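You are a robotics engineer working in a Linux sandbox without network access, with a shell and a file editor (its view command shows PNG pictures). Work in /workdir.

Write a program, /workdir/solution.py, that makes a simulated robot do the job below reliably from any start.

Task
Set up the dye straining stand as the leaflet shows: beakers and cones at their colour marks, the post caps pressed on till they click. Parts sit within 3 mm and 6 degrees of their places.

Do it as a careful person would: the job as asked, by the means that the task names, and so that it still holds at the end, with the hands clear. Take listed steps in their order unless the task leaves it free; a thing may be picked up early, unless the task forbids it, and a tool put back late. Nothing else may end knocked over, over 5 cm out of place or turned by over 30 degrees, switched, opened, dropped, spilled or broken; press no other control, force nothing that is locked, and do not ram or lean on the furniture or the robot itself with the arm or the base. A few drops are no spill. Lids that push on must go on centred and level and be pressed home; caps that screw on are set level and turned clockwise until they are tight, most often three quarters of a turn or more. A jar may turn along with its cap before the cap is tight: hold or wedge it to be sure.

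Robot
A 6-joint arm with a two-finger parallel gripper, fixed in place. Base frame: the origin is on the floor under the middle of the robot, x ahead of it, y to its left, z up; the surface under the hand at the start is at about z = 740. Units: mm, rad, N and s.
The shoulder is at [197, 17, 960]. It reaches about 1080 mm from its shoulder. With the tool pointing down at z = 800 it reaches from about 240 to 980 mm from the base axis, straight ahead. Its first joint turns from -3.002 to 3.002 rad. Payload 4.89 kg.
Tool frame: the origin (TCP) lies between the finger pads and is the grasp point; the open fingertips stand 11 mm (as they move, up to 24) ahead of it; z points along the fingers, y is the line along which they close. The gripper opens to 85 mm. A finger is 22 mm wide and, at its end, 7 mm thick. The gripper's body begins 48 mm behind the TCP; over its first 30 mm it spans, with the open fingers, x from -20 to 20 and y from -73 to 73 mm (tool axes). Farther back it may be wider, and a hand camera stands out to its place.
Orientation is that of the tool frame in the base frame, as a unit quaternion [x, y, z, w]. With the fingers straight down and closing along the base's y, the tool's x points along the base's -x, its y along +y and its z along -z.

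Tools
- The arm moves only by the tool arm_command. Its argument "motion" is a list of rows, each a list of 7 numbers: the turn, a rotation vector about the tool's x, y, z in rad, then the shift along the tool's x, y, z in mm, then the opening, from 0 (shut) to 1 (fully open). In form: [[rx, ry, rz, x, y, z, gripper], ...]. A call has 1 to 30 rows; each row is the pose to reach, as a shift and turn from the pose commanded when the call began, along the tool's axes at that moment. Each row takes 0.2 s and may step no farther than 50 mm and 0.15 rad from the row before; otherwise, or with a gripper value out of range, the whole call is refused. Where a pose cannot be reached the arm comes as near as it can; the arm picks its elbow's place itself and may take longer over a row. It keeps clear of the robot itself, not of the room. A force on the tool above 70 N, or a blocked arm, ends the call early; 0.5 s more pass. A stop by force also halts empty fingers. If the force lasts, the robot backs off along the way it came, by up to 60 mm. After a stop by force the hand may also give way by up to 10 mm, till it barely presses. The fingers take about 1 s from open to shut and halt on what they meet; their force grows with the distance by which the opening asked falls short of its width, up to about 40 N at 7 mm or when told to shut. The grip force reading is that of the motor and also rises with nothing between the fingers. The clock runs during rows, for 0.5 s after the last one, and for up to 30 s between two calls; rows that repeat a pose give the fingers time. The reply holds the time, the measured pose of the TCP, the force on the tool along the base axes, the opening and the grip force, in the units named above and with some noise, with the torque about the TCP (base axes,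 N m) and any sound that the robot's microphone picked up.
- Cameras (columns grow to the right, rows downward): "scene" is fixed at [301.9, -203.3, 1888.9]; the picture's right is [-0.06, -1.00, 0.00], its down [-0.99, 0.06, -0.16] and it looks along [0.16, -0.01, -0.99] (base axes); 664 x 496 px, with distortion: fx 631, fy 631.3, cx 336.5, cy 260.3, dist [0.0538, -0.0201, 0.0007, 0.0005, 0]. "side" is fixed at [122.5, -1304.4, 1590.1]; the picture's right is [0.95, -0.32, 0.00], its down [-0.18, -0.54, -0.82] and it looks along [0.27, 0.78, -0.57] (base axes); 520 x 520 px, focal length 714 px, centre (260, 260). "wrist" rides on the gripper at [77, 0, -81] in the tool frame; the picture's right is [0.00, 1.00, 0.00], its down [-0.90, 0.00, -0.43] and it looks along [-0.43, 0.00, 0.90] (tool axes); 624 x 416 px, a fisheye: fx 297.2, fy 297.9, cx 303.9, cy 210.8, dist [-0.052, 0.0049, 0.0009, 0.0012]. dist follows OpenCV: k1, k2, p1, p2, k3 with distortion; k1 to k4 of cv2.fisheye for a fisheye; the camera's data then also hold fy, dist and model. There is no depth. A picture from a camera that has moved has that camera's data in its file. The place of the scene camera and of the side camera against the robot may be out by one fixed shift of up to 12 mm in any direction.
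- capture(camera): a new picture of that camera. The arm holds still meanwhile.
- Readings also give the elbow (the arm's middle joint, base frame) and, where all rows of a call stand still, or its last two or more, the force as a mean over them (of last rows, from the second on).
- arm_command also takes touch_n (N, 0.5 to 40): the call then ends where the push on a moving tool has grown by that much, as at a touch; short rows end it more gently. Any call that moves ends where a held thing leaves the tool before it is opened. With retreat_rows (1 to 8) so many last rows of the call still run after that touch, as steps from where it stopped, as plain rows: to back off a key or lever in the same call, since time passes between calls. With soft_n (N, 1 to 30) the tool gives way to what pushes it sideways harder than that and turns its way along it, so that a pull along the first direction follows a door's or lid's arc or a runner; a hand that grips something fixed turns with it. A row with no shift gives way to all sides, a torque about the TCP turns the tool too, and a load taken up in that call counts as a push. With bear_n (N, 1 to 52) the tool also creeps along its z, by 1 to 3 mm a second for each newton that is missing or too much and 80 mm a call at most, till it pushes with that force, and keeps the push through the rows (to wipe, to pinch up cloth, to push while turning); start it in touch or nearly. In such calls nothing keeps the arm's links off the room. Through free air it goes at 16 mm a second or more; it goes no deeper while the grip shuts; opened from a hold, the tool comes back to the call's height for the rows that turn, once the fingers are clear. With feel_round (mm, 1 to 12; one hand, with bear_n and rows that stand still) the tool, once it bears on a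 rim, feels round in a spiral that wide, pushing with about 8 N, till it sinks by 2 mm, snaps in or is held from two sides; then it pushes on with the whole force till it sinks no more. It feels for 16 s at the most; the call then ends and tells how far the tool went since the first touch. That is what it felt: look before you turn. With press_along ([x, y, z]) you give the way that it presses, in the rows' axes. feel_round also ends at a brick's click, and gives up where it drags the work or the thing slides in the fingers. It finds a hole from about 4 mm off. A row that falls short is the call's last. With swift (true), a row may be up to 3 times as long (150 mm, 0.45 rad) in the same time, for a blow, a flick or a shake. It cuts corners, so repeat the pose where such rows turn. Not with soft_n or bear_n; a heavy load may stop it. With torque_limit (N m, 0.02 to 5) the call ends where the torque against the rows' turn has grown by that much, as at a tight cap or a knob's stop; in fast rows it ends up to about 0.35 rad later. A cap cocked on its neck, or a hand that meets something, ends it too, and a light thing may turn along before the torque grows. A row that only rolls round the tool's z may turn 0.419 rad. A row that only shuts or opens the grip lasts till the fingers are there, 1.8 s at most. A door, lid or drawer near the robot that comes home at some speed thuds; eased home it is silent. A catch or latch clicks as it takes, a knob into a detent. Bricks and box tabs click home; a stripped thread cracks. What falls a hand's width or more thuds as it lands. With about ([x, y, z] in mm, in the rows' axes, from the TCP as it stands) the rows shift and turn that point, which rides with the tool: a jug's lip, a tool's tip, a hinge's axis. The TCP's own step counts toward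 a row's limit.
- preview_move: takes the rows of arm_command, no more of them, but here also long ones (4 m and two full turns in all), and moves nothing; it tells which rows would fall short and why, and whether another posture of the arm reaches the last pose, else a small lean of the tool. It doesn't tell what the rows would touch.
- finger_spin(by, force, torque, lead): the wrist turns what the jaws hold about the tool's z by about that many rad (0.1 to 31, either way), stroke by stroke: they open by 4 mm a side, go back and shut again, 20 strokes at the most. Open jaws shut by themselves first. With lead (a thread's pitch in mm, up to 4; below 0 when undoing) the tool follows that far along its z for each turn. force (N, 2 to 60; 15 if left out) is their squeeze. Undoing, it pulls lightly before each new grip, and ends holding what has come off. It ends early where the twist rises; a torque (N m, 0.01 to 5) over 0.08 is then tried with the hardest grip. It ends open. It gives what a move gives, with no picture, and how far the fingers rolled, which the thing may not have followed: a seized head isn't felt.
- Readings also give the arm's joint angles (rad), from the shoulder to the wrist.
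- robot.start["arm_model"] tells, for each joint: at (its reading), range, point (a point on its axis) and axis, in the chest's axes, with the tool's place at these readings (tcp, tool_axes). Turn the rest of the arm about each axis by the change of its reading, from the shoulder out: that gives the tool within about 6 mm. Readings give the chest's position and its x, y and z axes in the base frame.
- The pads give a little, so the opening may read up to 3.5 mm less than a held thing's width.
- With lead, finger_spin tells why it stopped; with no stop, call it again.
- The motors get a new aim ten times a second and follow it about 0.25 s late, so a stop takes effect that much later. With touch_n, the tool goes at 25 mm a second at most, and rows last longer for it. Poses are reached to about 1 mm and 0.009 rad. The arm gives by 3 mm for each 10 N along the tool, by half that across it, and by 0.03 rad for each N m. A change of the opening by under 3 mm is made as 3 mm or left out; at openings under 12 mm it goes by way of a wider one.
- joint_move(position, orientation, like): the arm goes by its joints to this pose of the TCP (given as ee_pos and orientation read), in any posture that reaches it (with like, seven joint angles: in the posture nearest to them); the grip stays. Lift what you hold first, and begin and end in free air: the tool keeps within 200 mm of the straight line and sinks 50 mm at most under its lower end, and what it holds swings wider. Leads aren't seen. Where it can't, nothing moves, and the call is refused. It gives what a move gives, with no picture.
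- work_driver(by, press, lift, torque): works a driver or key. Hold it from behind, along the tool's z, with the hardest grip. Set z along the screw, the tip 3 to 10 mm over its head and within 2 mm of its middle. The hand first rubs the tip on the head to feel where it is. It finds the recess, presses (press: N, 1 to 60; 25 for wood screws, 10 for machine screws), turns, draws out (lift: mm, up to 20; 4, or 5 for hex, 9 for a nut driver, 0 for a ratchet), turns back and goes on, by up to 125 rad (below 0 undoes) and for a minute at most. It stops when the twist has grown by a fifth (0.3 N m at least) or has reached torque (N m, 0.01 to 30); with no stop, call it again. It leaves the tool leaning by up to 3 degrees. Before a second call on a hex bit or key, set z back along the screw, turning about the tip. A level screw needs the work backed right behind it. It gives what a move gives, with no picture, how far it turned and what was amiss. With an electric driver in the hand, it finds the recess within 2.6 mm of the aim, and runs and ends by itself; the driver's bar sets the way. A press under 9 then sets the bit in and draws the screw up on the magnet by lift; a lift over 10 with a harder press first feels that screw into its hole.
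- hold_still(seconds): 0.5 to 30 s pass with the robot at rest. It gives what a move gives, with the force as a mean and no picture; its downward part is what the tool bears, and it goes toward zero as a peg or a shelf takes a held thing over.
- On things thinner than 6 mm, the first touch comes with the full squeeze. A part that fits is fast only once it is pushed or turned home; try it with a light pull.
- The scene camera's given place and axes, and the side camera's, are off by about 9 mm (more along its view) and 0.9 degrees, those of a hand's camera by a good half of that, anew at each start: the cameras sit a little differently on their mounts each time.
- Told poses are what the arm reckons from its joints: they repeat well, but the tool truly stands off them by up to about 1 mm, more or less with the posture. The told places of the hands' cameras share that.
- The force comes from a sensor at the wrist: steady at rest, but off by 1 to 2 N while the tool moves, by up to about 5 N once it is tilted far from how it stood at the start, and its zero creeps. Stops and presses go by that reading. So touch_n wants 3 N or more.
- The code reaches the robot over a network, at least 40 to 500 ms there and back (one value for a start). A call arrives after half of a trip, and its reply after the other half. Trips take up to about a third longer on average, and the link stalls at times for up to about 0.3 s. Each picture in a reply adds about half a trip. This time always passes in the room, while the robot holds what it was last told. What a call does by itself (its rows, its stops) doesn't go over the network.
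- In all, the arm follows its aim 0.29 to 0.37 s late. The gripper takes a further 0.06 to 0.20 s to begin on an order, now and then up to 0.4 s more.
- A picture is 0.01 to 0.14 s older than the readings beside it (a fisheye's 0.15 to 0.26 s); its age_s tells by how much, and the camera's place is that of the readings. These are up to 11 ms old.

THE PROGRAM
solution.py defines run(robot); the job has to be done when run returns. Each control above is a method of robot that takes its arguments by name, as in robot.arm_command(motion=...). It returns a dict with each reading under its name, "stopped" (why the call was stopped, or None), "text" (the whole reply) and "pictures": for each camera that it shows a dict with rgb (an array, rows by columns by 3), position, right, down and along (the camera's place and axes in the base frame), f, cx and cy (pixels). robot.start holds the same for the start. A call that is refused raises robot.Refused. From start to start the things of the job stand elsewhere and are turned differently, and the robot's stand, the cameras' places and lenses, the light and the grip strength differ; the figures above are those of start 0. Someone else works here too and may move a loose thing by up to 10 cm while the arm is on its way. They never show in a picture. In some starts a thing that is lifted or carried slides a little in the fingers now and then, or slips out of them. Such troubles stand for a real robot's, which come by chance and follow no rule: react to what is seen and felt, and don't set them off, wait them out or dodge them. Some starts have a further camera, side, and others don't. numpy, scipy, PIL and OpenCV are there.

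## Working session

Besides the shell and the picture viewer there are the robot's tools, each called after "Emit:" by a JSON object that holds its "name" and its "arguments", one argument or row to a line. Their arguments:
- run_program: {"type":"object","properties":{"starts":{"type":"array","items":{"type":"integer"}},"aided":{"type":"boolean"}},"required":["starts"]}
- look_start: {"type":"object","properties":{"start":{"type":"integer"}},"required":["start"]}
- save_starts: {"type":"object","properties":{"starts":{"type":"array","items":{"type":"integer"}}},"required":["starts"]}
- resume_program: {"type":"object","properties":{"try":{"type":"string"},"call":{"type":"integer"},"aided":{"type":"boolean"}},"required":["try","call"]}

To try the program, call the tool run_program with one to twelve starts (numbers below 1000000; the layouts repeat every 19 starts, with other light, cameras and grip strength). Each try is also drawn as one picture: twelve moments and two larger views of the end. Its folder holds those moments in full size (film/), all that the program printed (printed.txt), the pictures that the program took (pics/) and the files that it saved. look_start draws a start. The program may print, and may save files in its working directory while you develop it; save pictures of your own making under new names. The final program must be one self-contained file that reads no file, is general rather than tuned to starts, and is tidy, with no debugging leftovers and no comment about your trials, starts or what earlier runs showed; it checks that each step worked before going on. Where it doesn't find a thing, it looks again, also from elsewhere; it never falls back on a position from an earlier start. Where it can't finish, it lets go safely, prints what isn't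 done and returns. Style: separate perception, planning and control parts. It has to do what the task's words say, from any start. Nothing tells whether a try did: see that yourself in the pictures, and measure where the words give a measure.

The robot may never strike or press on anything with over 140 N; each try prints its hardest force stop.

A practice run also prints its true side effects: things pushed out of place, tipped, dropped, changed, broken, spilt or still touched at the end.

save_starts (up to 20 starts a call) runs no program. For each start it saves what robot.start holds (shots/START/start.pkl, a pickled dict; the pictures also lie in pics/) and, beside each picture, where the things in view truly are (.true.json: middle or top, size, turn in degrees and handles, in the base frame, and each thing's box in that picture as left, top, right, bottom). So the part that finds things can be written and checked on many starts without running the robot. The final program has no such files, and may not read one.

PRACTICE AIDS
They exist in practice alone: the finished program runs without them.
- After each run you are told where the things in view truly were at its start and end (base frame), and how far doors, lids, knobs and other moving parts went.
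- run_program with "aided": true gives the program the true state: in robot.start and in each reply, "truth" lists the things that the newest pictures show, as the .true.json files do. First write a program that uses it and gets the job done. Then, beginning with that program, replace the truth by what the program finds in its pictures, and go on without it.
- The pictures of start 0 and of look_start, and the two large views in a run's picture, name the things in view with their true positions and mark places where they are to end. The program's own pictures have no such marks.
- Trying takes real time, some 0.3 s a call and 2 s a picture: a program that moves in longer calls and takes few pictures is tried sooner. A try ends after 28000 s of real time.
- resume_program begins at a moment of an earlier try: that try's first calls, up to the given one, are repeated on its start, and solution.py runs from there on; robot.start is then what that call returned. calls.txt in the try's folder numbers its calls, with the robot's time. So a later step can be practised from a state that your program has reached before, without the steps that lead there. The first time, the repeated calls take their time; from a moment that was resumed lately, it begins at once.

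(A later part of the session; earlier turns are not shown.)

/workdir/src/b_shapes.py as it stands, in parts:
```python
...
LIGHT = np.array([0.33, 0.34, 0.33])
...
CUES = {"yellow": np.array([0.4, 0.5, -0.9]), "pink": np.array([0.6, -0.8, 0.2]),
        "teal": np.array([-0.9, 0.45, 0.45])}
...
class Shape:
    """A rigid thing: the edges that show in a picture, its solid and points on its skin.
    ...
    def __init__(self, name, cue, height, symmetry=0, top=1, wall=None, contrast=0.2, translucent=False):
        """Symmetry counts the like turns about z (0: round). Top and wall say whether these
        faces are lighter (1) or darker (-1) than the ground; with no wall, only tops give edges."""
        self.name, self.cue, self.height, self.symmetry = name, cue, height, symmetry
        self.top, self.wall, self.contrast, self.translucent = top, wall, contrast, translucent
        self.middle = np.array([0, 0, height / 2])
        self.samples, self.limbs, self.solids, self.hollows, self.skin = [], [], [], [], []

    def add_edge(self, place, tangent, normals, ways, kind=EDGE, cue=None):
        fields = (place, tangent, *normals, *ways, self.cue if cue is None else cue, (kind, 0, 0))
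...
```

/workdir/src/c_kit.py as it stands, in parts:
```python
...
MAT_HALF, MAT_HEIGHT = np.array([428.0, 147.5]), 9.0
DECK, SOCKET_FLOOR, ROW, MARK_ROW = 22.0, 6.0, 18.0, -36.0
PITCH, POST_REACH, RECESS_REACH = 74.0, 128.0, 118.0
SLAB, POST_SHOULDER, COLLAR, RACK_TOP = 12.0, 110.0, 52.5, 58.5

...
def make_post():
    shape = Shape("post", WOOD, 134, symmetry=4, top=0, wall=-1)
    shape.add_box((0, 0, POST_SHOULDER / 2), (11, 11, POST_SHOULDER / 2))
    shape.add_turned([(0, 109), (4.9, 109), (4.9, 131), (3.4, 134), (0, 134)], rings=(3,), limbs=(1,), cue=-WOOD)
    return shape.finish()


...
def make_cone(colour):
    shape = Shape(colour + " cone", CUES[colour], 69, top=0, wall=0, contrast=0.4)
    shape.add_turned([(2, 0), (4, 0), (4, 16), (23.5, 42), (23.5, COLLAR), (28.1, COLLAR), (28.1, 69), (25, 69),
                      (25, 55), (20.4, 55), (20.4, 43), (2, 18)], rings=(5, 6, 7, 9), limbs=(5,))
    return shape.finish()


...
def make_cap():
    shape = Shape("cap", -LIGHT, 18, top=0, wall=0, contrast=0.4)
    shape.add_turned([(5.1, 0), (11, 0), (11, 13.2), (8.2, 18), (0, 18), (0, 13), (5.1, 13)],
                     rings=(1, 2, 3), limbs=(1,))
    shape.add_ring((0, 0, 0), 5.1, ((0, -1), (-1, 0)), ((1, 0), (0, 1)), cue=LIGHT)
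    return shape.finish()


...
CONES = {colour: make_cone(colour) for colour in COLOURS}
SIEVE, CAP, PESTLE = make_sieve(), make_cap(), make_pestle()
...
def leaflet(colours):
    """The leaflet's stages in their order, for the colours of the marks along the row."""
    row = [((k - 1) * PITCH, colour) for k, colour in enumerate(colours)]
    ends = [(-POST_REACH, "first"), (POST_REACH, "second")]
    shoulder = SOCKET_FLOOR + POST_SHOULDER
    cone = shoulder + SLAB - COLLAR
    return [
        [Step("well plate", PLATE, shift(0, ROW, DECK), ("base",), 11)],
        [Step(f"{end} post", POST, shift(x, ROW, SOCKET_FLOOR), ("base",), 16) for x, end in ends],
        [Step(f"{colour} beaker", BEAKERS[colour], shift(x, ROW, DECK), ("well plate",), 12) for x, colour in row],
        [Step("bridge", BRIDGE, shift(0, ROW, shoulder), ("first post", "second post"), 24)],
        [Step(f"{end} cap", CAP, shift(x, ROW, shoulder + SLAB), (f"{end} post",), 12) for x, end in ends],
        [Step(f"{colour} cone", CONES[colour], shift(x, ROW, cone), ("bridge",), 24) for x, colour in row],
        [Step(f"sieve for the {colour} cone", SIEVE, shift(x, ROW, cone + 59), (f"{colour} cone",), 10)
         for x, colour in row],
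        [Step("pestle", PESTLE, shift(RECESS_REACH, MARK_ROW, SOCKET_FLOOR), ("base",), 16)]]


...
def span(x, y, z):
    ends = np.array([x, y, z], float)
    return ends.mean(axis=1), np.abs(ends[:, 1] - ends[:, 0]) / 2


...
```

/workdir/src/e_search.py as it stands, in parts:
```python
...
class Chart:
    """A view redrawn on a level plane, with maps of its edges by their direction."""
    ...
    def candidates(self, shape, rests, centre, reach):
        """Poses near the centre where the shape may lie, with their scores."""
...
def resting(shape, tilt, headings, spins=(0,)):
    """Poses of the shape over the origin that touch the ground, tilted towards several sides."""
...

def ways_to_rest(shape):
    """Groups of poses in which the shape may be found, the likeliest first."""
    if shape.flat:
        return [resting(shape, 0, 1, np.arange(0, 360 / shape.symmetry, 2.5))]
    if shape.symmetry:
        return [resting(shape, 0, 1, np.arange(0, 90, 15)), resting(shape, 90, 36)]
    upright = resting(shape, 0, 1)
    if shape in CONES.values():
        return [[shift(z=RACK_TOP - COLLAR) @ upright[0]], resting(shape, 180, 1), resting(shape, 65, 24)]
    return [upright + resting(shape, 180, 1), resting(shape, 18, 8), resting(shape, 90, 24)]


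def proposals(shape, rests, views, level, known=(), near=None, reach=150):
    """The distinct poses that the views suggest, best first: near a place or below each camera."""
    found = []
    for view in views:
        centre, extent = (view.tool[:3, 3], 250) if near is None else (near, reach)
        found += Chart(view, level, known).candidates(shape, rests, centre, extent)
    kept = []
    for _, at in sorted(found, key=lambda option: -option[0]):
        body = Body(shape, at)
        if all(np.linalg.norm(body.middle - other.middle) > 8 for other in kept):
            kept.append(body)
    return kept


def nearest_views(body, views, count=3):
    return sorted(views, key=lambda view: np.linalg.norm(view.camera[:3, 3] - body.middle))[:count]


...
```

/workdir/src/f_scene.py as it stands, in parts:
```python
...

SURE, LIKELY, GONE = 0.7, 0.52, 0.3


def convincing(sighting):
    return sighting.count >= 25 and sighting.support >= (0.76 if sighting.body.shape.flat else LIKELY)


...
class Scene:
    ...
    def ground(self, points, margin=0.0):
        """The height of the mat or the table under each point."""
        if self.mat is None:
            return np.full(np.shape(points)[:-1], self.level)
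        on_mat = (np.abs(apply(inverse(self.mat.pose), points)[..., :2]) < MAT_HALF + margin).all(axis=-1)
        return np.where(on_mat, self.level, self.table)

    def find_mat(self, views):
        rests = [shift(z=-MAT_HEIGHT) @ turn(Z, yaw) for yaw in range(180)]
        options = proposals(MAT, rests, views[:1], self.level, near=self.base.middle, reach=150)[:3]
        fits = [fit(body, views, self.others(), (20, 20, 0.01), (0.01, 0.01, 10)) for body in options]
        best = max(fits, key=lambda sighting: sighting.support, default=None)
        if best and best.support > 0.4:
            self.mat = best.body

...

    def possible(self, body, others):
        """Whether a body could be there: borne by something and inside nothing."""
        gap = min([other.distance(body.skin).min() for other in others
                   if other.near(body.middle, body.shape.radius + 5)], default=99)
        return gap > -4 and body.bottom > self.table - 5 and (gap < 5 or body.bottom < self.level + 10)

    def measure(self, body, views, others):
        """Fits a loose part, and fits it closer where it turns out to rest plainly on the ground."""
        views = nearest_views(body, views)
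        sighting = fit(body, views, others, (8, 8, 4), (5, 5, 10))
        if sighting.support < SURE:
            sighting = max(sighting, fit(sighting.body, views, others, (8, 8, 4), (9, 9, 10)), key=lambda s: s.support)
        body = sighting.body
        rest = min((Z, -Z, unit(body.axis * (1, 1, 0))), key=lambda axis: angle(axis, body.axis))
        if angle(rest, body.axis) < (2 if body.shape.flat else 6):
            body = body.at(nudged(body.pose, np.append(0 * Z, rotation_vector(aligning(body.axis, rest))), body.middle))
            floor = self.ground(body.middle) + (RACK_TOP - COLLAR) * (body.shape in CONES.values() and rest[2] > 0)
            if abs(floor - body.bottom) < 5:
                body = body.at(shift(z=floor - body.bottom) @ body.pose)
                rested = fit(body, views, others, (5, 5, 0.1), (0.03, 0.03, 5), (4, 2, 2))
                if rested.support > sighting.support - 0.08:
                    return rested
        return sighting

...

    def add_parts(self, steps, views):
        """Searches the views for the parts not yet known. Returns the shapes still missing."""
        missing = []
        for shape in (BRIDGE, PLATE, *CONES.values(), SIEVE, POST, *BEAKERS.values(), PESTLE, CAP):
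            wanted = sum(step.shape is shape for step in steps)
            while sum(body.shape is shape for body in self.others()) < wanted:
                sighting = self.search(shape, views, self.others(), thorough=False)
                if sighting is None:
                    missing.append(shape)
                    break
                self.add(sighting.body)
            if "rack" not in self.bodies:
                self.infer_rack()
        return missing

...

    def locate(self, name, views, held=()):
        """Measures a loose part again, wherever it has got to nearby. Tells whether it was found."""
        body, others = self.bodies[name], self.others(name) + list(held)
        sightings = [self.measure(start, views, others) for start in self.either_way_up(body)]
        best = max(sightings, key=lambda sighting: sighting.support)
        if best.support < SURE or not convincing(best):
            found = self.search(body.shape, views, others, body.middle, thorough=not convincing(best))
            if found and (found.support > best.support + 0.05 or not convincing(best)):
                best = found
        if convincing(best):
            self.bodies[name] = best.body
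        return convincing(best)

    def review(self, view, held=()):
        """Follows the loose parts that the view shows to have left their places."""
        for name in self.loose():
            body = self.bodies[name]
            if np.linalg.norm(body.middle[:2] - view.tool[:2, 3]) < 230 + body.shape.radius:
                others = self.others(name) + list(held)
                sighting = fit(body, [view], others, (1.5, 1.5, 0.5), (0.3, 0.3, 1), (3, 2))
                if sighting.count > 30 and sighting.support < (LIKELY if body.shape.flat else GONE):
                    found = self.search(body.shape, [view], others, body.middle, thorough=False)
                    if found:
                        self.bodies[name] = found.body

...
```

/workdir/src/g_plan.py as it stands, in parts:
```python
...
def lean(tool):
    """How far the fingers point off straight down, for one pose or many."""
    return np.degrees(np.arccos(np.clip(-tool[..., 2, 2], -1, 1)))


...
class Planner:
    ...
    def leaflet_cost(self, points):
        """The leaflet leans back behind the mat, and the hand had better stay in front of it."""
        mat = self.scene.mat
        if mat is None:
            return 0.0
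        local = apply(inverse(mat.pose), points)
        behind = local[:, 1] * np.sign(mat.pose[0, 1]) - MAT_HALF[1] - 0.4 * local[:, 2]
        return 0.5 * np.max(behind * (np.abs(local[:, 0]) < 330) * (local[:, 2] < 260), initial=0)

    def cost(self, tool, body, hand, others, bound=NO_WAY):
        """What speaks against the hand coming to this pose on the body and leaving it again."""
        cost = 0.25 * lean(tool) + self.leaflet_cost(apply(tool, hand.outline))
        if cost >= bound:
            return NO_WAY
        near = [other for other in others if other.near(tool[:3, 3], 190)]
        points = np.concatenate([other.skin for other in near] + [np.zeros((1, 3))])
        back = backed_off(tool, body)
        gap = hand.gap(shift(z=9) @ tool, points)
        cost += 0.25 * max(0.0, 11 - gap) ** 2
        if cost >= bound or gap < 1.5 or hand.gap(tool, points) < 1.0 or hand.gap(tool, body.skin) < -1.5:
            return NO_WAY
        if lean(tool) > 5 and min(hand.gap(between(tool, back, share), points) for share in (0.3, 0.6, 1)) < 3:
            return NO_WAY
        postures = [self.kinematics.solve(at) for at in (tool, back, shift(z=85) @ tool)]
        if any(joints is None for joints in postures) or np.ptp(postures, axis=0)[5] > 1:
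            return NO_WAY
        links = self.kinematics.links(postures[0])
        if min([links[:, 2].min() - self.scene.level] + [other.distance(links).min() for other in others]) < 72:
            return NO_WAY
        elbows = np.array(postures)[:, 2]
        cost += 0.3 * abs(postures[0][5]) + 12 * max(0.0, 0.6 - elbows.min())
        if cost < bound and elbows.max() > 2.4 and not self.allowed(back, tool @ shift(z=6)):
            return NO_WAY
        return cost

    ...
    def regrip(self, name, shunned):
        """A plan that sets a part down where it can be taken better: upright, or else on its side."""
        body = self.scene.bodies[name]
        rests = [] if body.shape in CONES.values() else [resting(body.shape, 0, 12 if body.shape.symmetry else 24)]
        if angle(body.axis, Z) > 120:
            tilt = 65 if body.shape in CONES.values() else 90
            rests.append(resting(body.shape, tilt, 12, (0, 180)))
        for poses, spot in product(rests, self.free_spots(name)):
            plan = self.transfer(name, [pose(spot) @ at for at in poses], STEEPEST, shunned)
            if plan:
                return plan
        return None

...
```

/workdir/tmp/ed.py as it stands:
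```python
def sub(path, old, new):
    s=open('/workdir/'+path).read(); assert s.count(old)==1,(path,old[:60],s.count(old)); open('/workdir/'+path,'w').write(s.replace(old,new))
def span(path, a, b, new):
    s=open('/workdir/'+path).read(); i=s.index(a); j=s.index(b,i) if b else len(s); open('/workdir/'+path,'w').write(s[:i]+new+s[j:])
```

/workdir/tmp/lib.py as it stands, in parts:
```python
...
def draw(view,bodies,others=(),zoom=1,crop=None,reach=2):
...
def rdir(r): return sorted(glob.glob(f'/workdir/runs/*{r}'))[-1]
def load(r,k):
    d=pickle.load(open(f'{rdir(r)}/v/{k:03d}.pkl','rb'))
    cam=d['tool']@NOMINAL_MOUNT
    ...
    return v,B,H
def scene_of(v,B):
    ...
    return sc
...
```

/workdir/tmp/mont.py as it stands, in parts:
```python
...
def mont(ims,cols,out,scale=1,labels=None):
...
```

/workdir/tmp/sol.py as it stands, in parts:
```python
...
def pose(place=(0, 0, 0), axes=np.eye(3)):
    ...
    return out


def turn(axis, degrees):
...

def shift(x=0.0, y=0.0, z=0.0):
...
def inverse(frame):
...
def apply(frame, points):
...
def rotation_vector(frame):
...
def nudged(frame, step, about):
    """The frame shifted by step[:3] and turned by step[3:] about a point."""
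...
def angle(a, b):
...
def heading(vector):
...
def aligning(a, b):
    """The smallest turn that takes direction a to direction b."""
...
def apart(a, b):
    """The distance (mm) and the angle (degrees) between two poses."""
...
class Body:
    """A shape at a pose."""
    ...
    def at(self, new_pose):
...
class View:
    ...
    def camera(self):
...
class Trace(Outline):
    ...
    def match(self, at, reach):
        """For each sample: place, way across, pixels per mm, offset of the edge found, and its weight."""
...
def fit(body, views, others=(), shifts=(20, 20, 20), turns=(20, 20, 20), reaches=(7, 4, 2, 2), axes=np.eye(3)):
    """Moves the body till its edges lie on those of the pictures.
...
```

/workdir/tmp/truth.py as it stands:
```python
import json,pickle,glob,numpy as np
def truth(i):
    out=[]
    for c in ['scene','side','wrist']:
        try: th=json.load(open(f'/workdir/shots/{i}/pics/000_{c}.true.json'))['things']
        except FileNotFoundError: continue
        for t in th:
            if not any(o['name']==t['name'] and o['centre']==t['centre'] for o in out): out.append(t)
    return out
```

```bash
cd /workdir/tmp && python3 inhand.py 011 | grep SLID | grep -v -E "cap|well plate 13" | cut -c1-190 | head; echo; awk '/STEP second cap/{f=1} /STEP yellow cone/{exit} f' ../runs/011_start16/dev.txt | grep -v -E "stand True|misfit" | sed 's/ \+/ /g;s/aim-view.*//' | cut -c1-170 | head -80
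```

```text
SLID 011_start10 teal cone 90 true d [-5.33 -0.86 -0.7 ] tilt 11 | est d [-5.   -0.03 -0.31] [  0.18 -10.3    0.06] sup 0.66 err [-0.02  0.86  0.19] tilt est 10.2
SLID 011_start13 yellow cone 115 true d [-3.23 -1.07 -1.26] tilt 7 | est d [-2.24 -0.04 -1.14] [ 0.09 -6.46  0.03] sup 0.6 err [2.34 1.39 0.98] tilt est 6.5
SLID 011_start5 yellow cone 65 true d [-2.32  0.19 -0.25] tilt 3 | est d [-1.    0.04 -0.94] [ 0.   -2.87 -0.  ] sup 0.6 err [ 2.05 -0.02 -0.41] tilt est 2.6

STEP second cap t=332 real=878 call=177
 look 53 t=340 
 look 54 t=343 
 locate loose cap 1 False (866.2 -143.0 748.1 | yaw -9.7 tilt 8.6) moved [0. 0. 0.] sup 0.30
 look 55 t=360 
 locate loose cap 1 False (866.2 -143.0 748.1 | yaw -9.7 tilt 8.6) moved [0. 0. 0.] sup 0.27
 look 56 t=379 
 locate loose cap 1 False (866.2 -143.0 748.1 | yaw -9.7 tilt 8.6) moved [0. 0. 0.] sup 0.18
 look 57 t=398 
 locate loose cap 1 False (866.2 -143.0 748.1 | yaw -9.7 tilt 8.6) moved [0. 0. 0.] sup 0.23
 look 58 t=421 
 look 59 t=424 
 look 60 t=426 
 look 61 t=429 
 look 62 t=432 
 parts missing [] mat True [('loose cap 0', 14)]
SETBACK no cap was found that the hand can take
STEP second cap t=432 real=1038 call=197
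 plan loose cap 0 final (360.4 -396.4 743.1 | yaw -89.7 tilt 14.0) lean 14/0 yaw -90/-45 open 36
 look 63 t=442 
 locate loose cap 0 True (361.0 -395.3 758.2 | yaw -178.3 tilt 180.0) moved [-0.5 -0.74 -2.66] sup 0.79
 plan loose cap 0 REGRIP (361.0 -395.3 758.2 | yaw 105.0 tilt 180.0) lean 42/48 yaw -75/-0 open 36
 look 64 t=448 
 locate loose cap 0 True (360.7 -396.3 758.2 | yaw -179.1 tilt 180.0) moved [-0.34 -0.97 -0.01] sup 0.73
 send 15 {'touch_n': 4} ok short [-0.94 0.06 -0.48] F [ 2.1 -1.6 -0.9] op 35.7 
 look 65 t=455 
 held sup 0.50 n 65 d [-0.96 -0.04 -0.68] rot [-0.01 -8.3 -0.01] FRESH
 TRUE post cap in tool [-0.3 -1.07 24.34] err [-1. 1.03 -1.11] tilt 180 est 171.7
 grasped op 22.1 of 22 gf 27.5
 look 66 t=463 
 held sup 0.62 n 58 d [-0.41 0.12 -0. ] rot [0.01 0. 0.02] 
 TRUE post cap in tool [-0.17 -0.53 23.95] err [-1.54 0.61 -0.72] tilt 98 est 90.0
 send 13 {'touch_n': 3} NOT short [-0.34 -0.3 -5.74] F [-0.3 0.9 1.1] op 22.1 stopped in row 10: TOUCH
 plan loose cap 0 REGRIP (526.8 167.9 761.7 | yaw 180.0 tilt 90.1) lean 48/42 yaw -0/-0 open 36
 look 67 t=477 
 REVIEW moved loose cap 0 [-6.26 -6.59 -3.51]
 locate loose cap 0 True (530.2 160.8 749.4 | yaw -8.7 tilt 4.6) moved [ 0.12 -0.05 0.15] sup 0.69
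 plan loose cap 0 final (530.2 160.8 749.4 | yaw 7.2 tilt 4.6) lean 5/0 yaw 7/-45 open 36
 look 68 t=482 
 locate loose cap 0 True (530.6 161.2 749.1 | yaw 0.4 tilt 25.7) moved [ 4.8 0.17 -1.17] sup 0.73
 plan loose cap 0 final (530.6 161.2 749.1 | yaw 2.6 tilt 25.7) lean 20/6 yaw 3/-45 open 36
 look 69 t=487 
 locate loose cap 0 True (531.0 153.7 760.0 | yaw -2.4 tilt 90.0) moved [-3.08 1.32 2.81] sup 0.57
 plan loose cap 0 REGRIP (531.0 153.7 760.0 | yaw 87.5 tilt 90.0) lean 54/36 yaw 88/-0 open 36
 look 70 t=494 
 locate loose cap 0 True (530.6 150.9 755.8 | yaw -91.1 tilt 99.0) moved [-0.56 -2.97 -5.62] sup 0.60
 look 71 t=500 
 look 72 t=503 
 locate loose cap 0 True (532.3 153.1 760.6 | yaw -83.5 tilt 101.2) moved [1.12 2.16 4.5 ] sup 0.66
SETBACK no cap was found that the hand can take
STEP second cap t=503 real=1139 call=230
 look 73 t=508 
 look 74 t=511 
 locate loose cap 0 True (532.0 169.4 758.0 | yaw -86.8 tilt 75.6) moved [ 0.01 -1.26 1.35] sup 0.73
SETBACK no cap was found that the hand can take
STEP second cap t=511 real=1150 call=234
 plan loose cap 0 REGRIP (532.0 169.4 758.0 | yaw -90.2 tilt 75.6) lean 28/48 yaw -90/-0 open 36
 look 75 t=515 
 locate loose cap 0 True (530.3 168.4 763.9 | yaw -78.6 tilt 78.1) moved [-1.45 -1.03 5.57] sup 0.53
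 send 13 {'touch_n': 4} ok short [-0.1 -0.34 0.12] F [ 1.2 -0.7 -1. ] op 36.3 
 look 76 t=523 
 held sup 0.63 n 36 d [ 3.5 0.04 -3.82] rot [ 0.01 -1.23 -0.01] FRESH
 TRUE post cap in tool [ 1.65 -0.82 27.16] err [ 5.48 0.86 -10.11] tilt 90 est 77.1
 grasped op 18.1 of 22 gf 18.4
 look 77 t=531 
 held sup 0.58 n 35 d [ 1.07 -0.02 -1.67] rot [ 0. 0.79 -0. ] 
 TRUE post cap in tool [ 2.51 -0.54 26.97] err [ 5.7 0.56 -11.6 ] tilt 90 est 0.8
 send 13 {'touch_n': 3} NOT short [-0.17 -0.24 -8.75] F [-0.7 1.1 1.4] op 18.1 stopped in row 6: TOUCH
 plan loose cap 0 final (535.6 167.9 753.9 | yaw 0.0 tilt 0.2) lean 0/0 yaw 0/-45 open 36
 look 78 t=541 
 REVIEW moved loose cap 0 [14.76 -1.24 -7.1 ]
 locate loose cap 0 True (549.2 159.0 760.0 | yaw -178.3 tilt 90.0) moved [-1.24 1.33 4.15] sup 0.92
 plan loose cap 0 REGRIP (549.2 159.0 760.0 | yaw -89.4 tilt 90.0) lean 54/36 yaw 91/-0 open 36
 look 79 t=548 
 locate loose cap 0 True (549.2 159.8 760.0 | yaw -152.1 tilt 90.0) moved [-0.05 0.78 -0.01] sup 0.90
 send 15 {'touch_n': 4} ok short [-0.88 0.33 0.44] F [-1.6 -0.2 0.3] op 36.3 
 look 80 t=556 
 held sup 0.54 n 53 d [-0.4 -0.04 0.91] rot [ 0.01 -1.21 -0.01] FRESH
 TRUE post cap in tool [ 0.51 0.81 23.85] err [-1.2 -0.85 -0.9 ] tilt 89 est 88.8
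 grasped op 21.6 of 22 gf 29.8
```

```bash
cd /workdir && cat > tmp/stats.py <<'EOF'
import re,glob,sys,collections,numpy as np
np.set_printoptions(precision=2,suppress=True,linewidth=170)
num=lambda s:np.array(s.split(),float)
touch=collections.defaultdict(list); ver=collections.defaultdict(list); op=collections.defaultdict(list); fresh=collections.defaultdict(list)
for f in sorted(sum([glob.glob(f'/workdir/runs/{r}_*/dev.txt') for r in sys.argv[1].split(',')],[])):
    prev=''; first=False
    for l in open(f):
        if l.startswith('STEP'):
            step=l[5:l.index(' t=')]; kind='sieve' if 'sieve' in step else step.split()[-1]; first=True; v1=True
        m=re.match(r'\s+misfit \[(.*?)\]',l)
        if m and "'touch_n': 5" in prev and first: touch[kind].append(num(m[1])); first=False
        if m and ('stand' in prev or 'look' in prev) and v1: ver[kind].append(num(m[1])); v1=False
        m=re.match(r'\s+grasped op (\S+) of (\S+)',l)
        if m: op[kind].append(float(m[1])-float(m[2]))
        m=re.match(r'\s+held sup (\S+) n \d+ d \[(.*?)\].*FRESH',l)
        if m: fresh[kind].append([float(m[1]),num(m[2])[0]])
        prev=l
for k in touch:
    t=np.array(touch[k]); v=np.array(ver[k]); fr=np.array(fresh[k])
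    print('%-7s n%3d touch z'%(k,len(t)),np.percentile(t[:,1],[0,10,50,90,100]),'verify xy',np.percentile(v[:,0],[50,100]),'z',np.percentile(v[:,1],[0,50,100]),'ang',np.percentile(v[:,2],[50,100]),'op',np.percentile(op[k],[0,50,100]),'fresh',np.percentile(fr[:,0],[0,50]),np.percentile(fr[:,1],[0,50,100]))
EOF
python3 tmp/stats.py 011; grep -B12 -A8 "did not close" runs/011_start11/dev.txt | sed 's/ \+/ /g' | cut -c1-190 | tail -14; for r in 4 10; do awk '/STEP sieve/{f=1} f' runs/011_start$r/dev.txt | grep -E "STEP|send|misfit|SETB" | grep -B14 -m1 SETB | sed 's/ \+/ /g' | cut -c1-140 | head -8; done
```

```text
plate   n 12 touch z [-0.76 -0.37  4.4   9.52 10.  ] verify xy [0.33 0.63] z [-0.78 -0.57 -0.3 ] ang [0.41 0.86] op [0.  0.  0.1] fresh [0.53 0.75] [-0.15  0.32  0.87]
post    n 24 touch z [-0.28 -0.13  0.34  0.76 13.46] verify xy [0.49 3.6 ] z [-0.12  1.48  2.9 ] ang [0.79 3.3 ] op [-0.1  0.1  0.1] fresh [0.71 0.75] [-0.77 -0.04  1.32]
beaker  n 36 touch z [-0.12  0.21  0.65  1.05  1.44] verify xy [0.51 1.18] z [-0.51  0.37  0.95] ang [0.45 1.19] op [-0.8 -0.4  0.1] fresh [0.71 0.9 ] [-0.66  0.4   1.15]
bridge  n 12 touch z [-0.02  0.1   0.85  1.55  1.98] verify xy [0.25 0.49] z [0.36 0.67 1.  ] ang [0.3  0.59] op [0.  0.  0.1] fresh [0.56 0.75] [-0.44  0.35  0.71]
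cap     n 30 touch z [-3.47 -2.87  2.6   9.91 18.95] verify xy [0.48 1.39] z [-0.29  1.75  2.73] ang [0.11 0.35] op [-3.9 -0.4  0.1] fresh [0.44 0.65] [-1.04 -0.08  3.5 ]
cone    n 44 touch z [1.09 1.78 2.27 2.8  3.13] verify xy [0.69 1.84] z [1.12 1.58 1.87] ang [0.42 0.65] op [-3.8 -3.  -2.1] fresh [0.55 0.62] [-0.33  0.36  1.08]
sieve   n 26 touch z [0.44 1.21 1.64 2.09 2.35] verify xy [0.46 0.96] z [1.18 1.65 2.09] ang [0.29 0.84] op [-1.4 -0.5 -0.1] fresh [0.59 0.84] [-0.67  0.03  0.81]
pestle  n  8 touch z [-1.65 -1.15 -0.42  3.75 12.92] verify xy [0.7  1.83] z [-1.62  0.42  1.96] ang [0.89 1.57] op [-0.3  0.   0.1] fresh [0.77 0.83] [-0.68 -0.07  0.71]
STEP bridge t=250 real=718 call=147
 plan loose bridge 0 final (344.6 -290.9 747.6 | yaw -89.9 tilt 0.0) lean 0/0 yaw -90/-90 open 72
 look 42 t=254 aim-view [-0.5 0.01 -1.29] 0.61
 locate loose bridge 0 True (345.1 -290.3 747.6 | yaw 90.0 tilt 0.0) moved [0.49 0.63 0.03] sup 0.94
 send 12 {'touch_n': 4} ok short [-0.11 0.96 0.24] F [0.3 0.1 0.4] op 72.5 
SETBACK the fingers did not close on the bridge
STEP bridge t=263 real=747 call=157
 plan loose bridge 0 final (345.1 -290.3 747.6 | yaw 90.0 tilt 0.0) lean 0/0 yaw 90/-90 open 72
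 look 43 t=273 aim-view [0.09 0.31 0.65] 0.24
 REVIEW moved loose bridge 0 [27.24 77.84 -0.03]
 locate loose bridge 0 True (372.3 -212.4 747.6 | yaw 90.1 tilt 0.0) moved [ 0. 0.01 -0. ] sup 0.91
 plan loose bridge 0 final (372.3 -212.4 747.6 | yaw -89.9 tilt 0.0) lean 0/0 yaw -90/-90 open 65
 look 44 t=284 aim-view [ 0.58 -0.84 0.08] 0.12
 locate loose bridge 0 True (372.3 -211.7 747.6 | yaw 90.1 tilt 0.0) moved [-0.01 0.72 0.02] sup 0.94
 send 6 {'bear_n': 9, 'soft_n': 2} ok short [-0.2 0.2 0.1] F [0.4 0.5 9.5] op 55.7 
 misfit [1.75 2.09 0.18]
 send 11 {'touch_n': 5} NOT short [-0.29 -0.06 -5.53] F [0.5 0.1 1. ] op 55.7 stopped in row 11: TOUCH
 misfit [1.11 2.54 0.34]
 send 6 {'bear_n': 9, 'soft_n': 2} ok short [-0.4 0. 0.4] F [0.2 0.3 9.3] op 55.7 
 misfit [1.22 2.26 0.23]
 send 11 {'touch_n': 5} NOT short [ 0.54 -0.05 -5.03] F [ 0. -0.4 0.6] op 55.7 stopped in row 11: TOUCH
 misfit [0.93 2.03 0.06]
 send 6 {'bear_n': 9, 'soft_n': 2} ok short [-0.1 0.1 0.1] F [-0.6 0.8 10.1] op 55.5 
 misfit [1.16 2.1 0.09]
 send 11 {'touch_n': 5} NOT short [-0.08 0.51 -5.18] F [-0.1 0. 1. ] op 55.5 stopped in row 11: TOUCH
 misfit [0.96 2.18 0.08]
 send 6 {'bear_n': 9, 'soft_n': 2} ok short [-0.4 0.1 0.1] F [-1. 1. 10.] op 55.5 
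 misfit [1.08 1.82 0.09]
 send 11 {'touch_n': 5} NOT short [-0.35 -0.19 -5.35] F [-0.3 0.6 1.2] op 55.5 stopped in row 11: TOUCH
 misfit [1.37 2.35 0.5 ]
```

```bash
cd /workdir/tmp && python3 - <<'EOF'
from ed import *
sub('src/c_kit.py','SLAB, POST_SHOULDER, COLLAR, RACK_TOP = 12.0, 110.0, 52.5, 58.5','SLAB, POST_SHOULDER, COLLAR, RACK_TOP = 12.0, 111.0, 52.0, 58.0')
sub('src/c_kit.py','[(0, 109), (4.9, 109), (4.9, 131)','[(0, 110), (4.9, 110), (4.9, 131)')
sub('src/c_kit.py','("first post", "second post"), 24)','("first post", "second post"), 23)')
sub('src/c_kit.py','(f"{end} post",), 12)','(f"{end} post",), 11)')
sub('src/c_kit.py','''    shape = Shape(colour + " cone", CUES[colour], 69, top=0, wall=0, contrast=0.4)
''','''    shape = Shape(colour + " cone", CUES[colour], 69, top=0, wall=0, contrast=0.4)
    shape.lying, shape.hanging = 65, RACK_TOP - COLLAR
''')
sub('src/b_shapes.py','''        self.middle = np.array([0, 0, height / 2])
''','''        self.middle = np.array([0, 0, height / 2])
        self.lying = 90         # its tilt when it lies on its side
        self.hanging = 0.0      # how far above the ground it is kept when upright
''')
span('src/e_search.py','def ways_to_rest(','def proposals(','''def ways_to_rest(shape):
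    """Groups of poses in which the shape may be found, the likeliest first."""
    if shape.flat:
        return [resting(shape, 0, 1, np.arange(0, 360 / shape.symmetry, 2.5))]
    if shape.symmetry:
        return [resting(shape, 0, 1, np.arange(0, 90, 15)), resting(shape, shape.lying, 36)]
    upright = shift(z=shape.hanging) @ resting(shape, 0, 1)[0]
    return [[upright], resting(shape, 180, 1), resting(shape, shape.lying, 24), resting(shape, 18, 8)]


''')
sub('src/e_search.py','''    for view in views:
        centre, extent = (view.tool[:3, 3], 250) if near is None else (near, reach)
        found += Chart(view, level, known).candidates(shape, rests, centre, extent)''','''    for view in views:
        if view.camera[2, 3] > level + 60:
            centre, extent = (view.tool[:3, 3], 250) if near is None else (near, reach)
            found += Chart(view, level, known).candidates(shape, rests, centre, extent)''')
span('src/f_scene.py','    def possible(self','    def add_parts(','''    def in_work_area(self, place):
        """Whether a place is on the mat or near it, and not where the leaflet stands."""
        if self.mat is None:
            return True
        along, behind = self.behind_mat(place)
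        return -2 * MAT_HALF[1] - 150 < behind < (40 if along < LEAFLET_HALF else 150) and along < MAT_HALF[0] + 150

    def behind_mat(self, points):
        """How far points lie from the mat's middle along its length, and how far behind its far edge."""
        local = apply(inverse(self.mat.pose), points)
        return np.abs(local[..., 0]), local[..., 1] * np.sign(self.mat.pose[0, 1]) - MAT_HALF[1]

    @staticmethod
    def gap(body, others):
        near = [other for other in others if other.near(body.middle, body.shape.radius + 5)]
        return min([other.distance(body.skin).min() for other in near], default=np.inf)

    def possible(self, body, others):
        """Whether a body could be there: borne by something and inside nothing."""
        gap = self.gap(body, others)
        borne = body.bottom > self.table - 5 and (gap < 5 or body.bottom < self.level + 10)
        return borne and gap > -4 and self.in_work_area(body.middle)

    def at_rest(self, body, eye):
        """The body turned to the nearest way to rest, and moved along the line of sight onto the ground."""
        tilt = min((0, body.shape.lying, 180), key=lambda option: abs(option - angle(body.axis, Z)))
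        axis = (turn(Z, heading(body.axis)) @ turn(Y, tilt))[:3, 2]
        body = body.at(nudged(body.pose, np.append(0 * Z, rotation_vector(aligning(body.axis, axis))), body.middle))
        sight = body.middle - eye
        rise = self.ground(body.middle) + body.shape.hanging * (tilt == 0) - body.bottom
        return body.at(pose(sight * rise / sight[2]) @ body.pose)

    def measure(self, body, views, others):
        """Fits a loose part. It rests plainly on the ground, unless it shows otherwise and has something to lean on."""
        views = nearest_views(body, views)
        free = fit(body, views, others, (8, 8, 4), (5, 5, 10))
        if free.support < SURE:
            free = max(free, fit(free.body, views, others, (8, 8, 4), (9, 9, 10)), key=by_support)
        rest = self.at_rest(free.body, views[0].camera[:3, 3])
        rested = fit(rest, views, others, (5, 5, 0.1), (0.03, 0.03, 8), (5, 3, 2, 2))
        propped = np.ptp(self.ground(free.body.skin)) > 0 or self.gap(free.body, others) < 4 or self.mat is None
        distance, turning = apart(rest.pose, free.body.pose)
        close = distance < 12 and turning < (2 if body.shape.flat else 6)
        return free if propped and free.support > rested.support + (0.08 if close else 0.03) else rested

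    def search(self, shape, views, others, near=None, enough=SURE, raised=False):
        """The best sighting of a body of that shape that is none of the others; if raised, also on the stand."""
        best = None
        levels = [self.level] + [self.level + DECK + rise for rise in (0, SLAB, 107) if raised]
        for level, rests in product(levels, ways_to_rest(shape)):
            masks = others if level == self.level else ()
            options = proposals(shape, rests, views, level, masks, near)
            for body in [option for option in options if self.in_work_area(option.middle)][:5]:
                sighting = self.measure(body, views, others)
                if convincing(sighting) and self.possible(sighting.body, others):
                    best = max(best or sighting, sighting, key=by_support)
            if best and best.support > enough and not (shape.ambiguous and level == self.level):
                break
        return best

''')
span('src/f_scene.py','    def locate(self','    def review(','''    def locate(self, name, views):
        """Measures a loose part again, wherever it has got to nearby. Tells whether it was found."""
        body, others = self.bodies[name], self.others(name)
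        best = self.measure(body, views, others)
        if best.support < SURE or not convincing(best) or body.shape.ambiguous:
            found = self.search(body.shape, views, others, body.middle, raised=not convincing(best))
            if found and (found.support > best.support + 0.02 or not convincing(best)):
                best = found
        if convincing(best):
            self.bodies[name] = best.body
        return convincing(best)

''')
sub('src/f_scene.py','found = self.search(body.shape, [view], others, body.middle, thorough=False)','found = self.search(body.shape, [view], others, body.middle)')
sub('src/f_scene.py','self.search(shape, views, self.others(), thorough=False)','self.search(shape, views, self.others())')
sub('src/f_scene.py','''def convincing(''','''def by_support(sighting):
    return sighting.support


def convincing(''')
sub('src/f_scene.py','key=lambda sighting: sighting.support, default=None','key=by_support, default=None')
sub('src/f_scene.py','key=lambda s: s.support','key=by_support')
sub('src/f_scene.py','SURE, LIKELY, GONE = 0.7, 0.52, 0.3\n','SURE, LIKELY, GONE = 0.7, 0.52, 0.3     # shares of a body\'s edges that show in the pictures\nLEAFLET_HALF = 330.0                    # half the width of the room that the leaflet takes behind the mat\n')
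sub('src/b_shapes.py','''        self.hanging = 0.0 ''','''        self.ambiguous = False  # whether it looks much the same however it rests
        self.hanging = 0.0 ''')
sub('src/c_kit.py','''    shape = Shape("cap", -LIGHT, 18, top=0, wall=0, contrast=0.4)
''','''    shape = Shape("cap", -LIGHT, 18, top=0, wall=0, contrast=0.4)
    shape.ambiguous = True
''')
span('src/g_plan.py','        mat = self.scene.mat\n        if mat is None:','    def cost(','''        if self.scene.mat is None:
            return 0.0
        along, behind = self.scene.behind_mat(points)
        height = points[:, 2] - self.scene.table
        return 0.5 * np.max((behind - 0.4 * height) * (along < LEAFLET_HALF) * (height < 260), initial=0)

''')
sub('src/g_plan.py','''        rests = [] if body.shape in CONES.values() else [resting(body.shape, 0, 12 if body.shape.symmetry else 24)]
        if angle(body.axis, Z) > 120:
            tilt = 65 if body.shape in CONES.values() else 90
            rests.append(resting(body.shape, tilt, 12, (0, 180)))
''','''        rests = [] if body.shape.hanging else [resting(body.shape, 0, 12 if body.shape.symmetry else 24)]
        if angle(body.axis, Z) > 120:
            rests.append(resting(body.shape, body.shape.lying, 12, (0, 180)))
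''')
EOF
cat > t13.py <<'EOF'
from lib import *
import re
def truth_of(r,k): return pickle.load(open(f'{rdir(r)}/v/{k:03d}.pkl','rb')).get('truth') or []
for r in sys.argv[1].split(','):
    last=None
    for l in open(rdir(r)+'/dev.txt'):
        m=re.match(r'\s+look (\d+)',l)
        if m: last=int(m[1])
        if 'SETBACK' in l and 'sit' in l: break
        m=re.match(r'\s+locate (loose cap \d) True \((\S+) (\S+) (\S+)',l)
        if m:
            v,B,H=load(r,last); sc=scene_of(v,B); oth=sc.others(m[1]); near=np.array(m.groups()[1:],float)
            t=[t for t in truth_of(r,last) if t['name']=='post cap' and np.linalg.norm(t['centre']-near)<50]
            out=[]; t0=time.time()
            for rests in ways_to_rest(CAP):
                ss=[sc.measure(b,[v],oth) for b in proposals(CAP,rests,[v],sc.level,oth,near)[:5]]
                ss=[s for s in ss if sc.possible(s.body,oth)]
                s=max(ss,key=by_support,default=None)
                out.append('%.2f@%.0f'%(s.support,angle(s.body.axis,Z)) if s else '-')
            sc.locate(m[1],[v]); b=sc.bodies[m[1]]
            print(r[4:],last,'lean %.0f'%lean(v.tool),out,'->','tilt %.0f hd %.0f'%(angle(b.axis,Z),heading(b.axis)),(b.middle-t[0]['centre'],t[0]['tilt']) if t else b.middle,'%.1fs'%(time.time()-t0))
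EOF
python3 t13.py 011_start16,011_start8,011_start9,011_start2,011_start3
```

```text
start16 46 lean 18 ['-', '-', '-', '-'] -> tilt 23 hd 152 [ 835.68 -169.2   747.94] 1.4s
start16 47 lean 4 ['-', '-', '-', '-'] -> tilt 4 hd 44 [ 853.81 -149.02  763.52] 2.3s
start16 48 lean 0 ['0.82@0', '0.67@180', '0.60@90', '0.82@0'] -> tilt 0 hd 51 [ 449.67 -501.89  757.82] 1.8s
start16 63 lean 14 ['0.57@0', '0.80@180', '0.82@90', '0.57@0'] -> tilt 90 hd 77 (array([1.24, 1.64, 1.69]), 180) 1.2s
start16 64 lean 42 ['0.44@0', '0.74@180', '0.31@90', '0.43@0'] -> tilt 180 hd -81 (array([ 0.63, -0.13, -0.09]), 180) 2.6s
start16 67 lean 48 ['0.62@0', '0.50@180', '0.92@90', '0.44@0'] -> tilt 90 hd 1 (array([ 1.51,  0.36, -0.31]), 90) 1.3s
start16 68 lean 4 ['0.55@0', '0.45@180', '0.68@90', '0.55@0'] -> tilt 90 hd -180 (array([-0.08,  0.45, -0.31]), 90) 1.9s
start16 69 lean 20 ['0.44@0', '0.33@180', '0.73@90', '0.29@0'] -> tilt 90 hd 87 (array([ 0.44,  1.76, -0.3 ]), 90) 2.5s
start16 70 lean 54 ['0.32@0', '0.30@180', '0.48@90', '0.41@0'] -> tilt 90 hd 3 (array([ 1.28,  6.31, -0.3 ]), 90) 2.8s
start16 72 lean 5 ['0.59@0', '0.43@180', '0.66@90', '0.59@0'] -> tilt 90 hd 95 (array([ 0.36,  2.08, -0.3 ]), 90) 3.0s
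start16 74 lean 5 ['0.59@0', '0.48@180', '0.68@90', '0.58@0'] -> tilt 90 hd 93 (array([ 0.49,  1.63, -0.28]), 90) 2.8s
start16 75 lean 28 ['0.31@0', '0.31@180', '0.66@90', '0.30@0'] -> tilt 90 hd -0 (array([ 1.5 ,  0.42, -0.3 ]), 90) 1.5s
start16 78 lean 0 ['0.36@0', '0.29@180', '0.34@90', '0.34@0'] -> tilt 90 hd 91 (array([ 1.29, -0.03, -0.3 ]), 90) 1.3s
start16 79 lean 54 ['0.70@0', '0.55@180', '0.91@90', '0.70@0'] -> tilt 90 hd 91 (array([ 1.09,  0.58, -0.32]), 90) 1.3s
start16 82 lean 0 ['0.84@0', '0.64@180', '0.61@90', '0.84@0'] -> tilt 0 hd 154 (array([ 1.97,  0.78, -0.09]), 0) 0.9s
start8 49 lean 14 ['0.37@0', '0.68@180', '0.44@90', '0.36@0'] -> tilt 180 hd 105 (array([ 1.11, -0.9 , -0.35]), 180) 3.3s
start8 50 lean 0 ['0.77@0', '0.64@180', '0.59@90', '0.77@0'] -> tilt 0 hd 128 [ 433.3  -724.93  757.65] 1.7s
start8 55 lean 42 ['0.42@0', '0.76@180', '0.56@90', '0.43@0'] -> tilt 180 hd -97 (array([ 1.16, -1.03, -0.45]), 180) 2.1s
start8 58 lean 36 ['-', '-', '-', '-'] -> tilt 90 hd -59 (array([ 0.52, -0.89, -0.65]), 90) 0.3s
start8 61 lean 0 ['0.82@0', '0.62@180', '0.59@90', '0.83@0'] -> tilt 0 hd 72 (array([ 1.06, -0.33, -0.45]), 0) 1.0s
start9 49 lean 0 ['0.78@0', '0.66@180', '0.60@90', '0.79@0'] -> tilt 0 hd -29 [ 368.36 -485.77  757.02] 1.3s
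start2 46 lean 0 ['0.82@0', '0.62@180', '0.78@75', '0.83@0'] -> tilt 0 hd 71 (array([ 0.17, -0.92, -0.68]), 0) 1.4s
start2 51 lean 0 ['0.82@0', '0.64@180', '0.57@90', '0.82@0'] -> tilt 0 hd 141 [ 395.   -570.96  757.4 ] 1.2s
start3 48 lean 0 ['0.83@0', '0.65@180', '0.65@90', '0.82@0'] -> tilt 0 hd -175 (array([ 1.03, -0.38, -0.46]), 0) 1.5s
start3 53 lean 0 ['0.82@0', '0.65@180', '0.65@90', '0.82@0'] -> tilt 0 hd 110 [ 296.01 -720.34  757.6 ] 1.3s
```

```bash
cd /workdir/tmp && cat > t14.py <<'EOF'
from lib import *
r='011_start16'; ims=[]; labs=[]
for k in (63,67,68,69,70,72,74,75):
    v,B,H=load(r,k); sc=scene_of(v,B); B.pop('loose cap 0'); oth=list(B.values())
    t=[t for t in pickle.load(open(f'{rdir(r)}/v/{k:03d}.pkl','rb'))['truth'] if t['name']=='post cap'][0]
    c=np.array(t['centre'])+(1,.5,-.3)
    at=pose(c)@turn(Y,t['tilt'])@shift(z=-9)
    s=fit(Body(CAP,at),[v],oth,(3,3,.1),(.03,.03,8),(4,3,2,2))
    print(k,t['centre'],t['yaw'],s.support,s.count,heading(s.body.axis))
    for bs in ([s.body],[]):
        im=draw(v,bs,oth,5,(c,35)); ims.append((255*(im/255.)**.6).astype(np.uint8)); labs.append(k)
mont(ims,4,'/workdir/tmp/a.png',1,labs)
EOF
python3 t14.py
```

```text
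63 [360.0, -396.0, 749.0] 103.0 0.8058312351774984 122 67.22264507662912
67 [531.0, 161.0, 760.0] 90.0 0.9248073860268623 72 0.8479999138778286
68 [531.0, 161.0, 760.0] 90.0 0.8319620288055233 101 0.576832924847671
69 [531.0, 161.0, 760.0] 90.0 0.6701343688340023 73 -0.08763063694865621
70 [531.0, 161.0, 760.0] 90.0 0.8592171905082882 60 -0.7586752423567943
72 [531.0, 161.0, 760.0] 90.0 0.6035437332240035 73 1.621966491304141
74 [531.0, 161.0, 760.0] 90.0 0.5729666119215212 73 2.3800000933796097
75 [531.0, 161.0, 760.0] 90.0 0.8395822050774344 59 -0.10074433514500122
```

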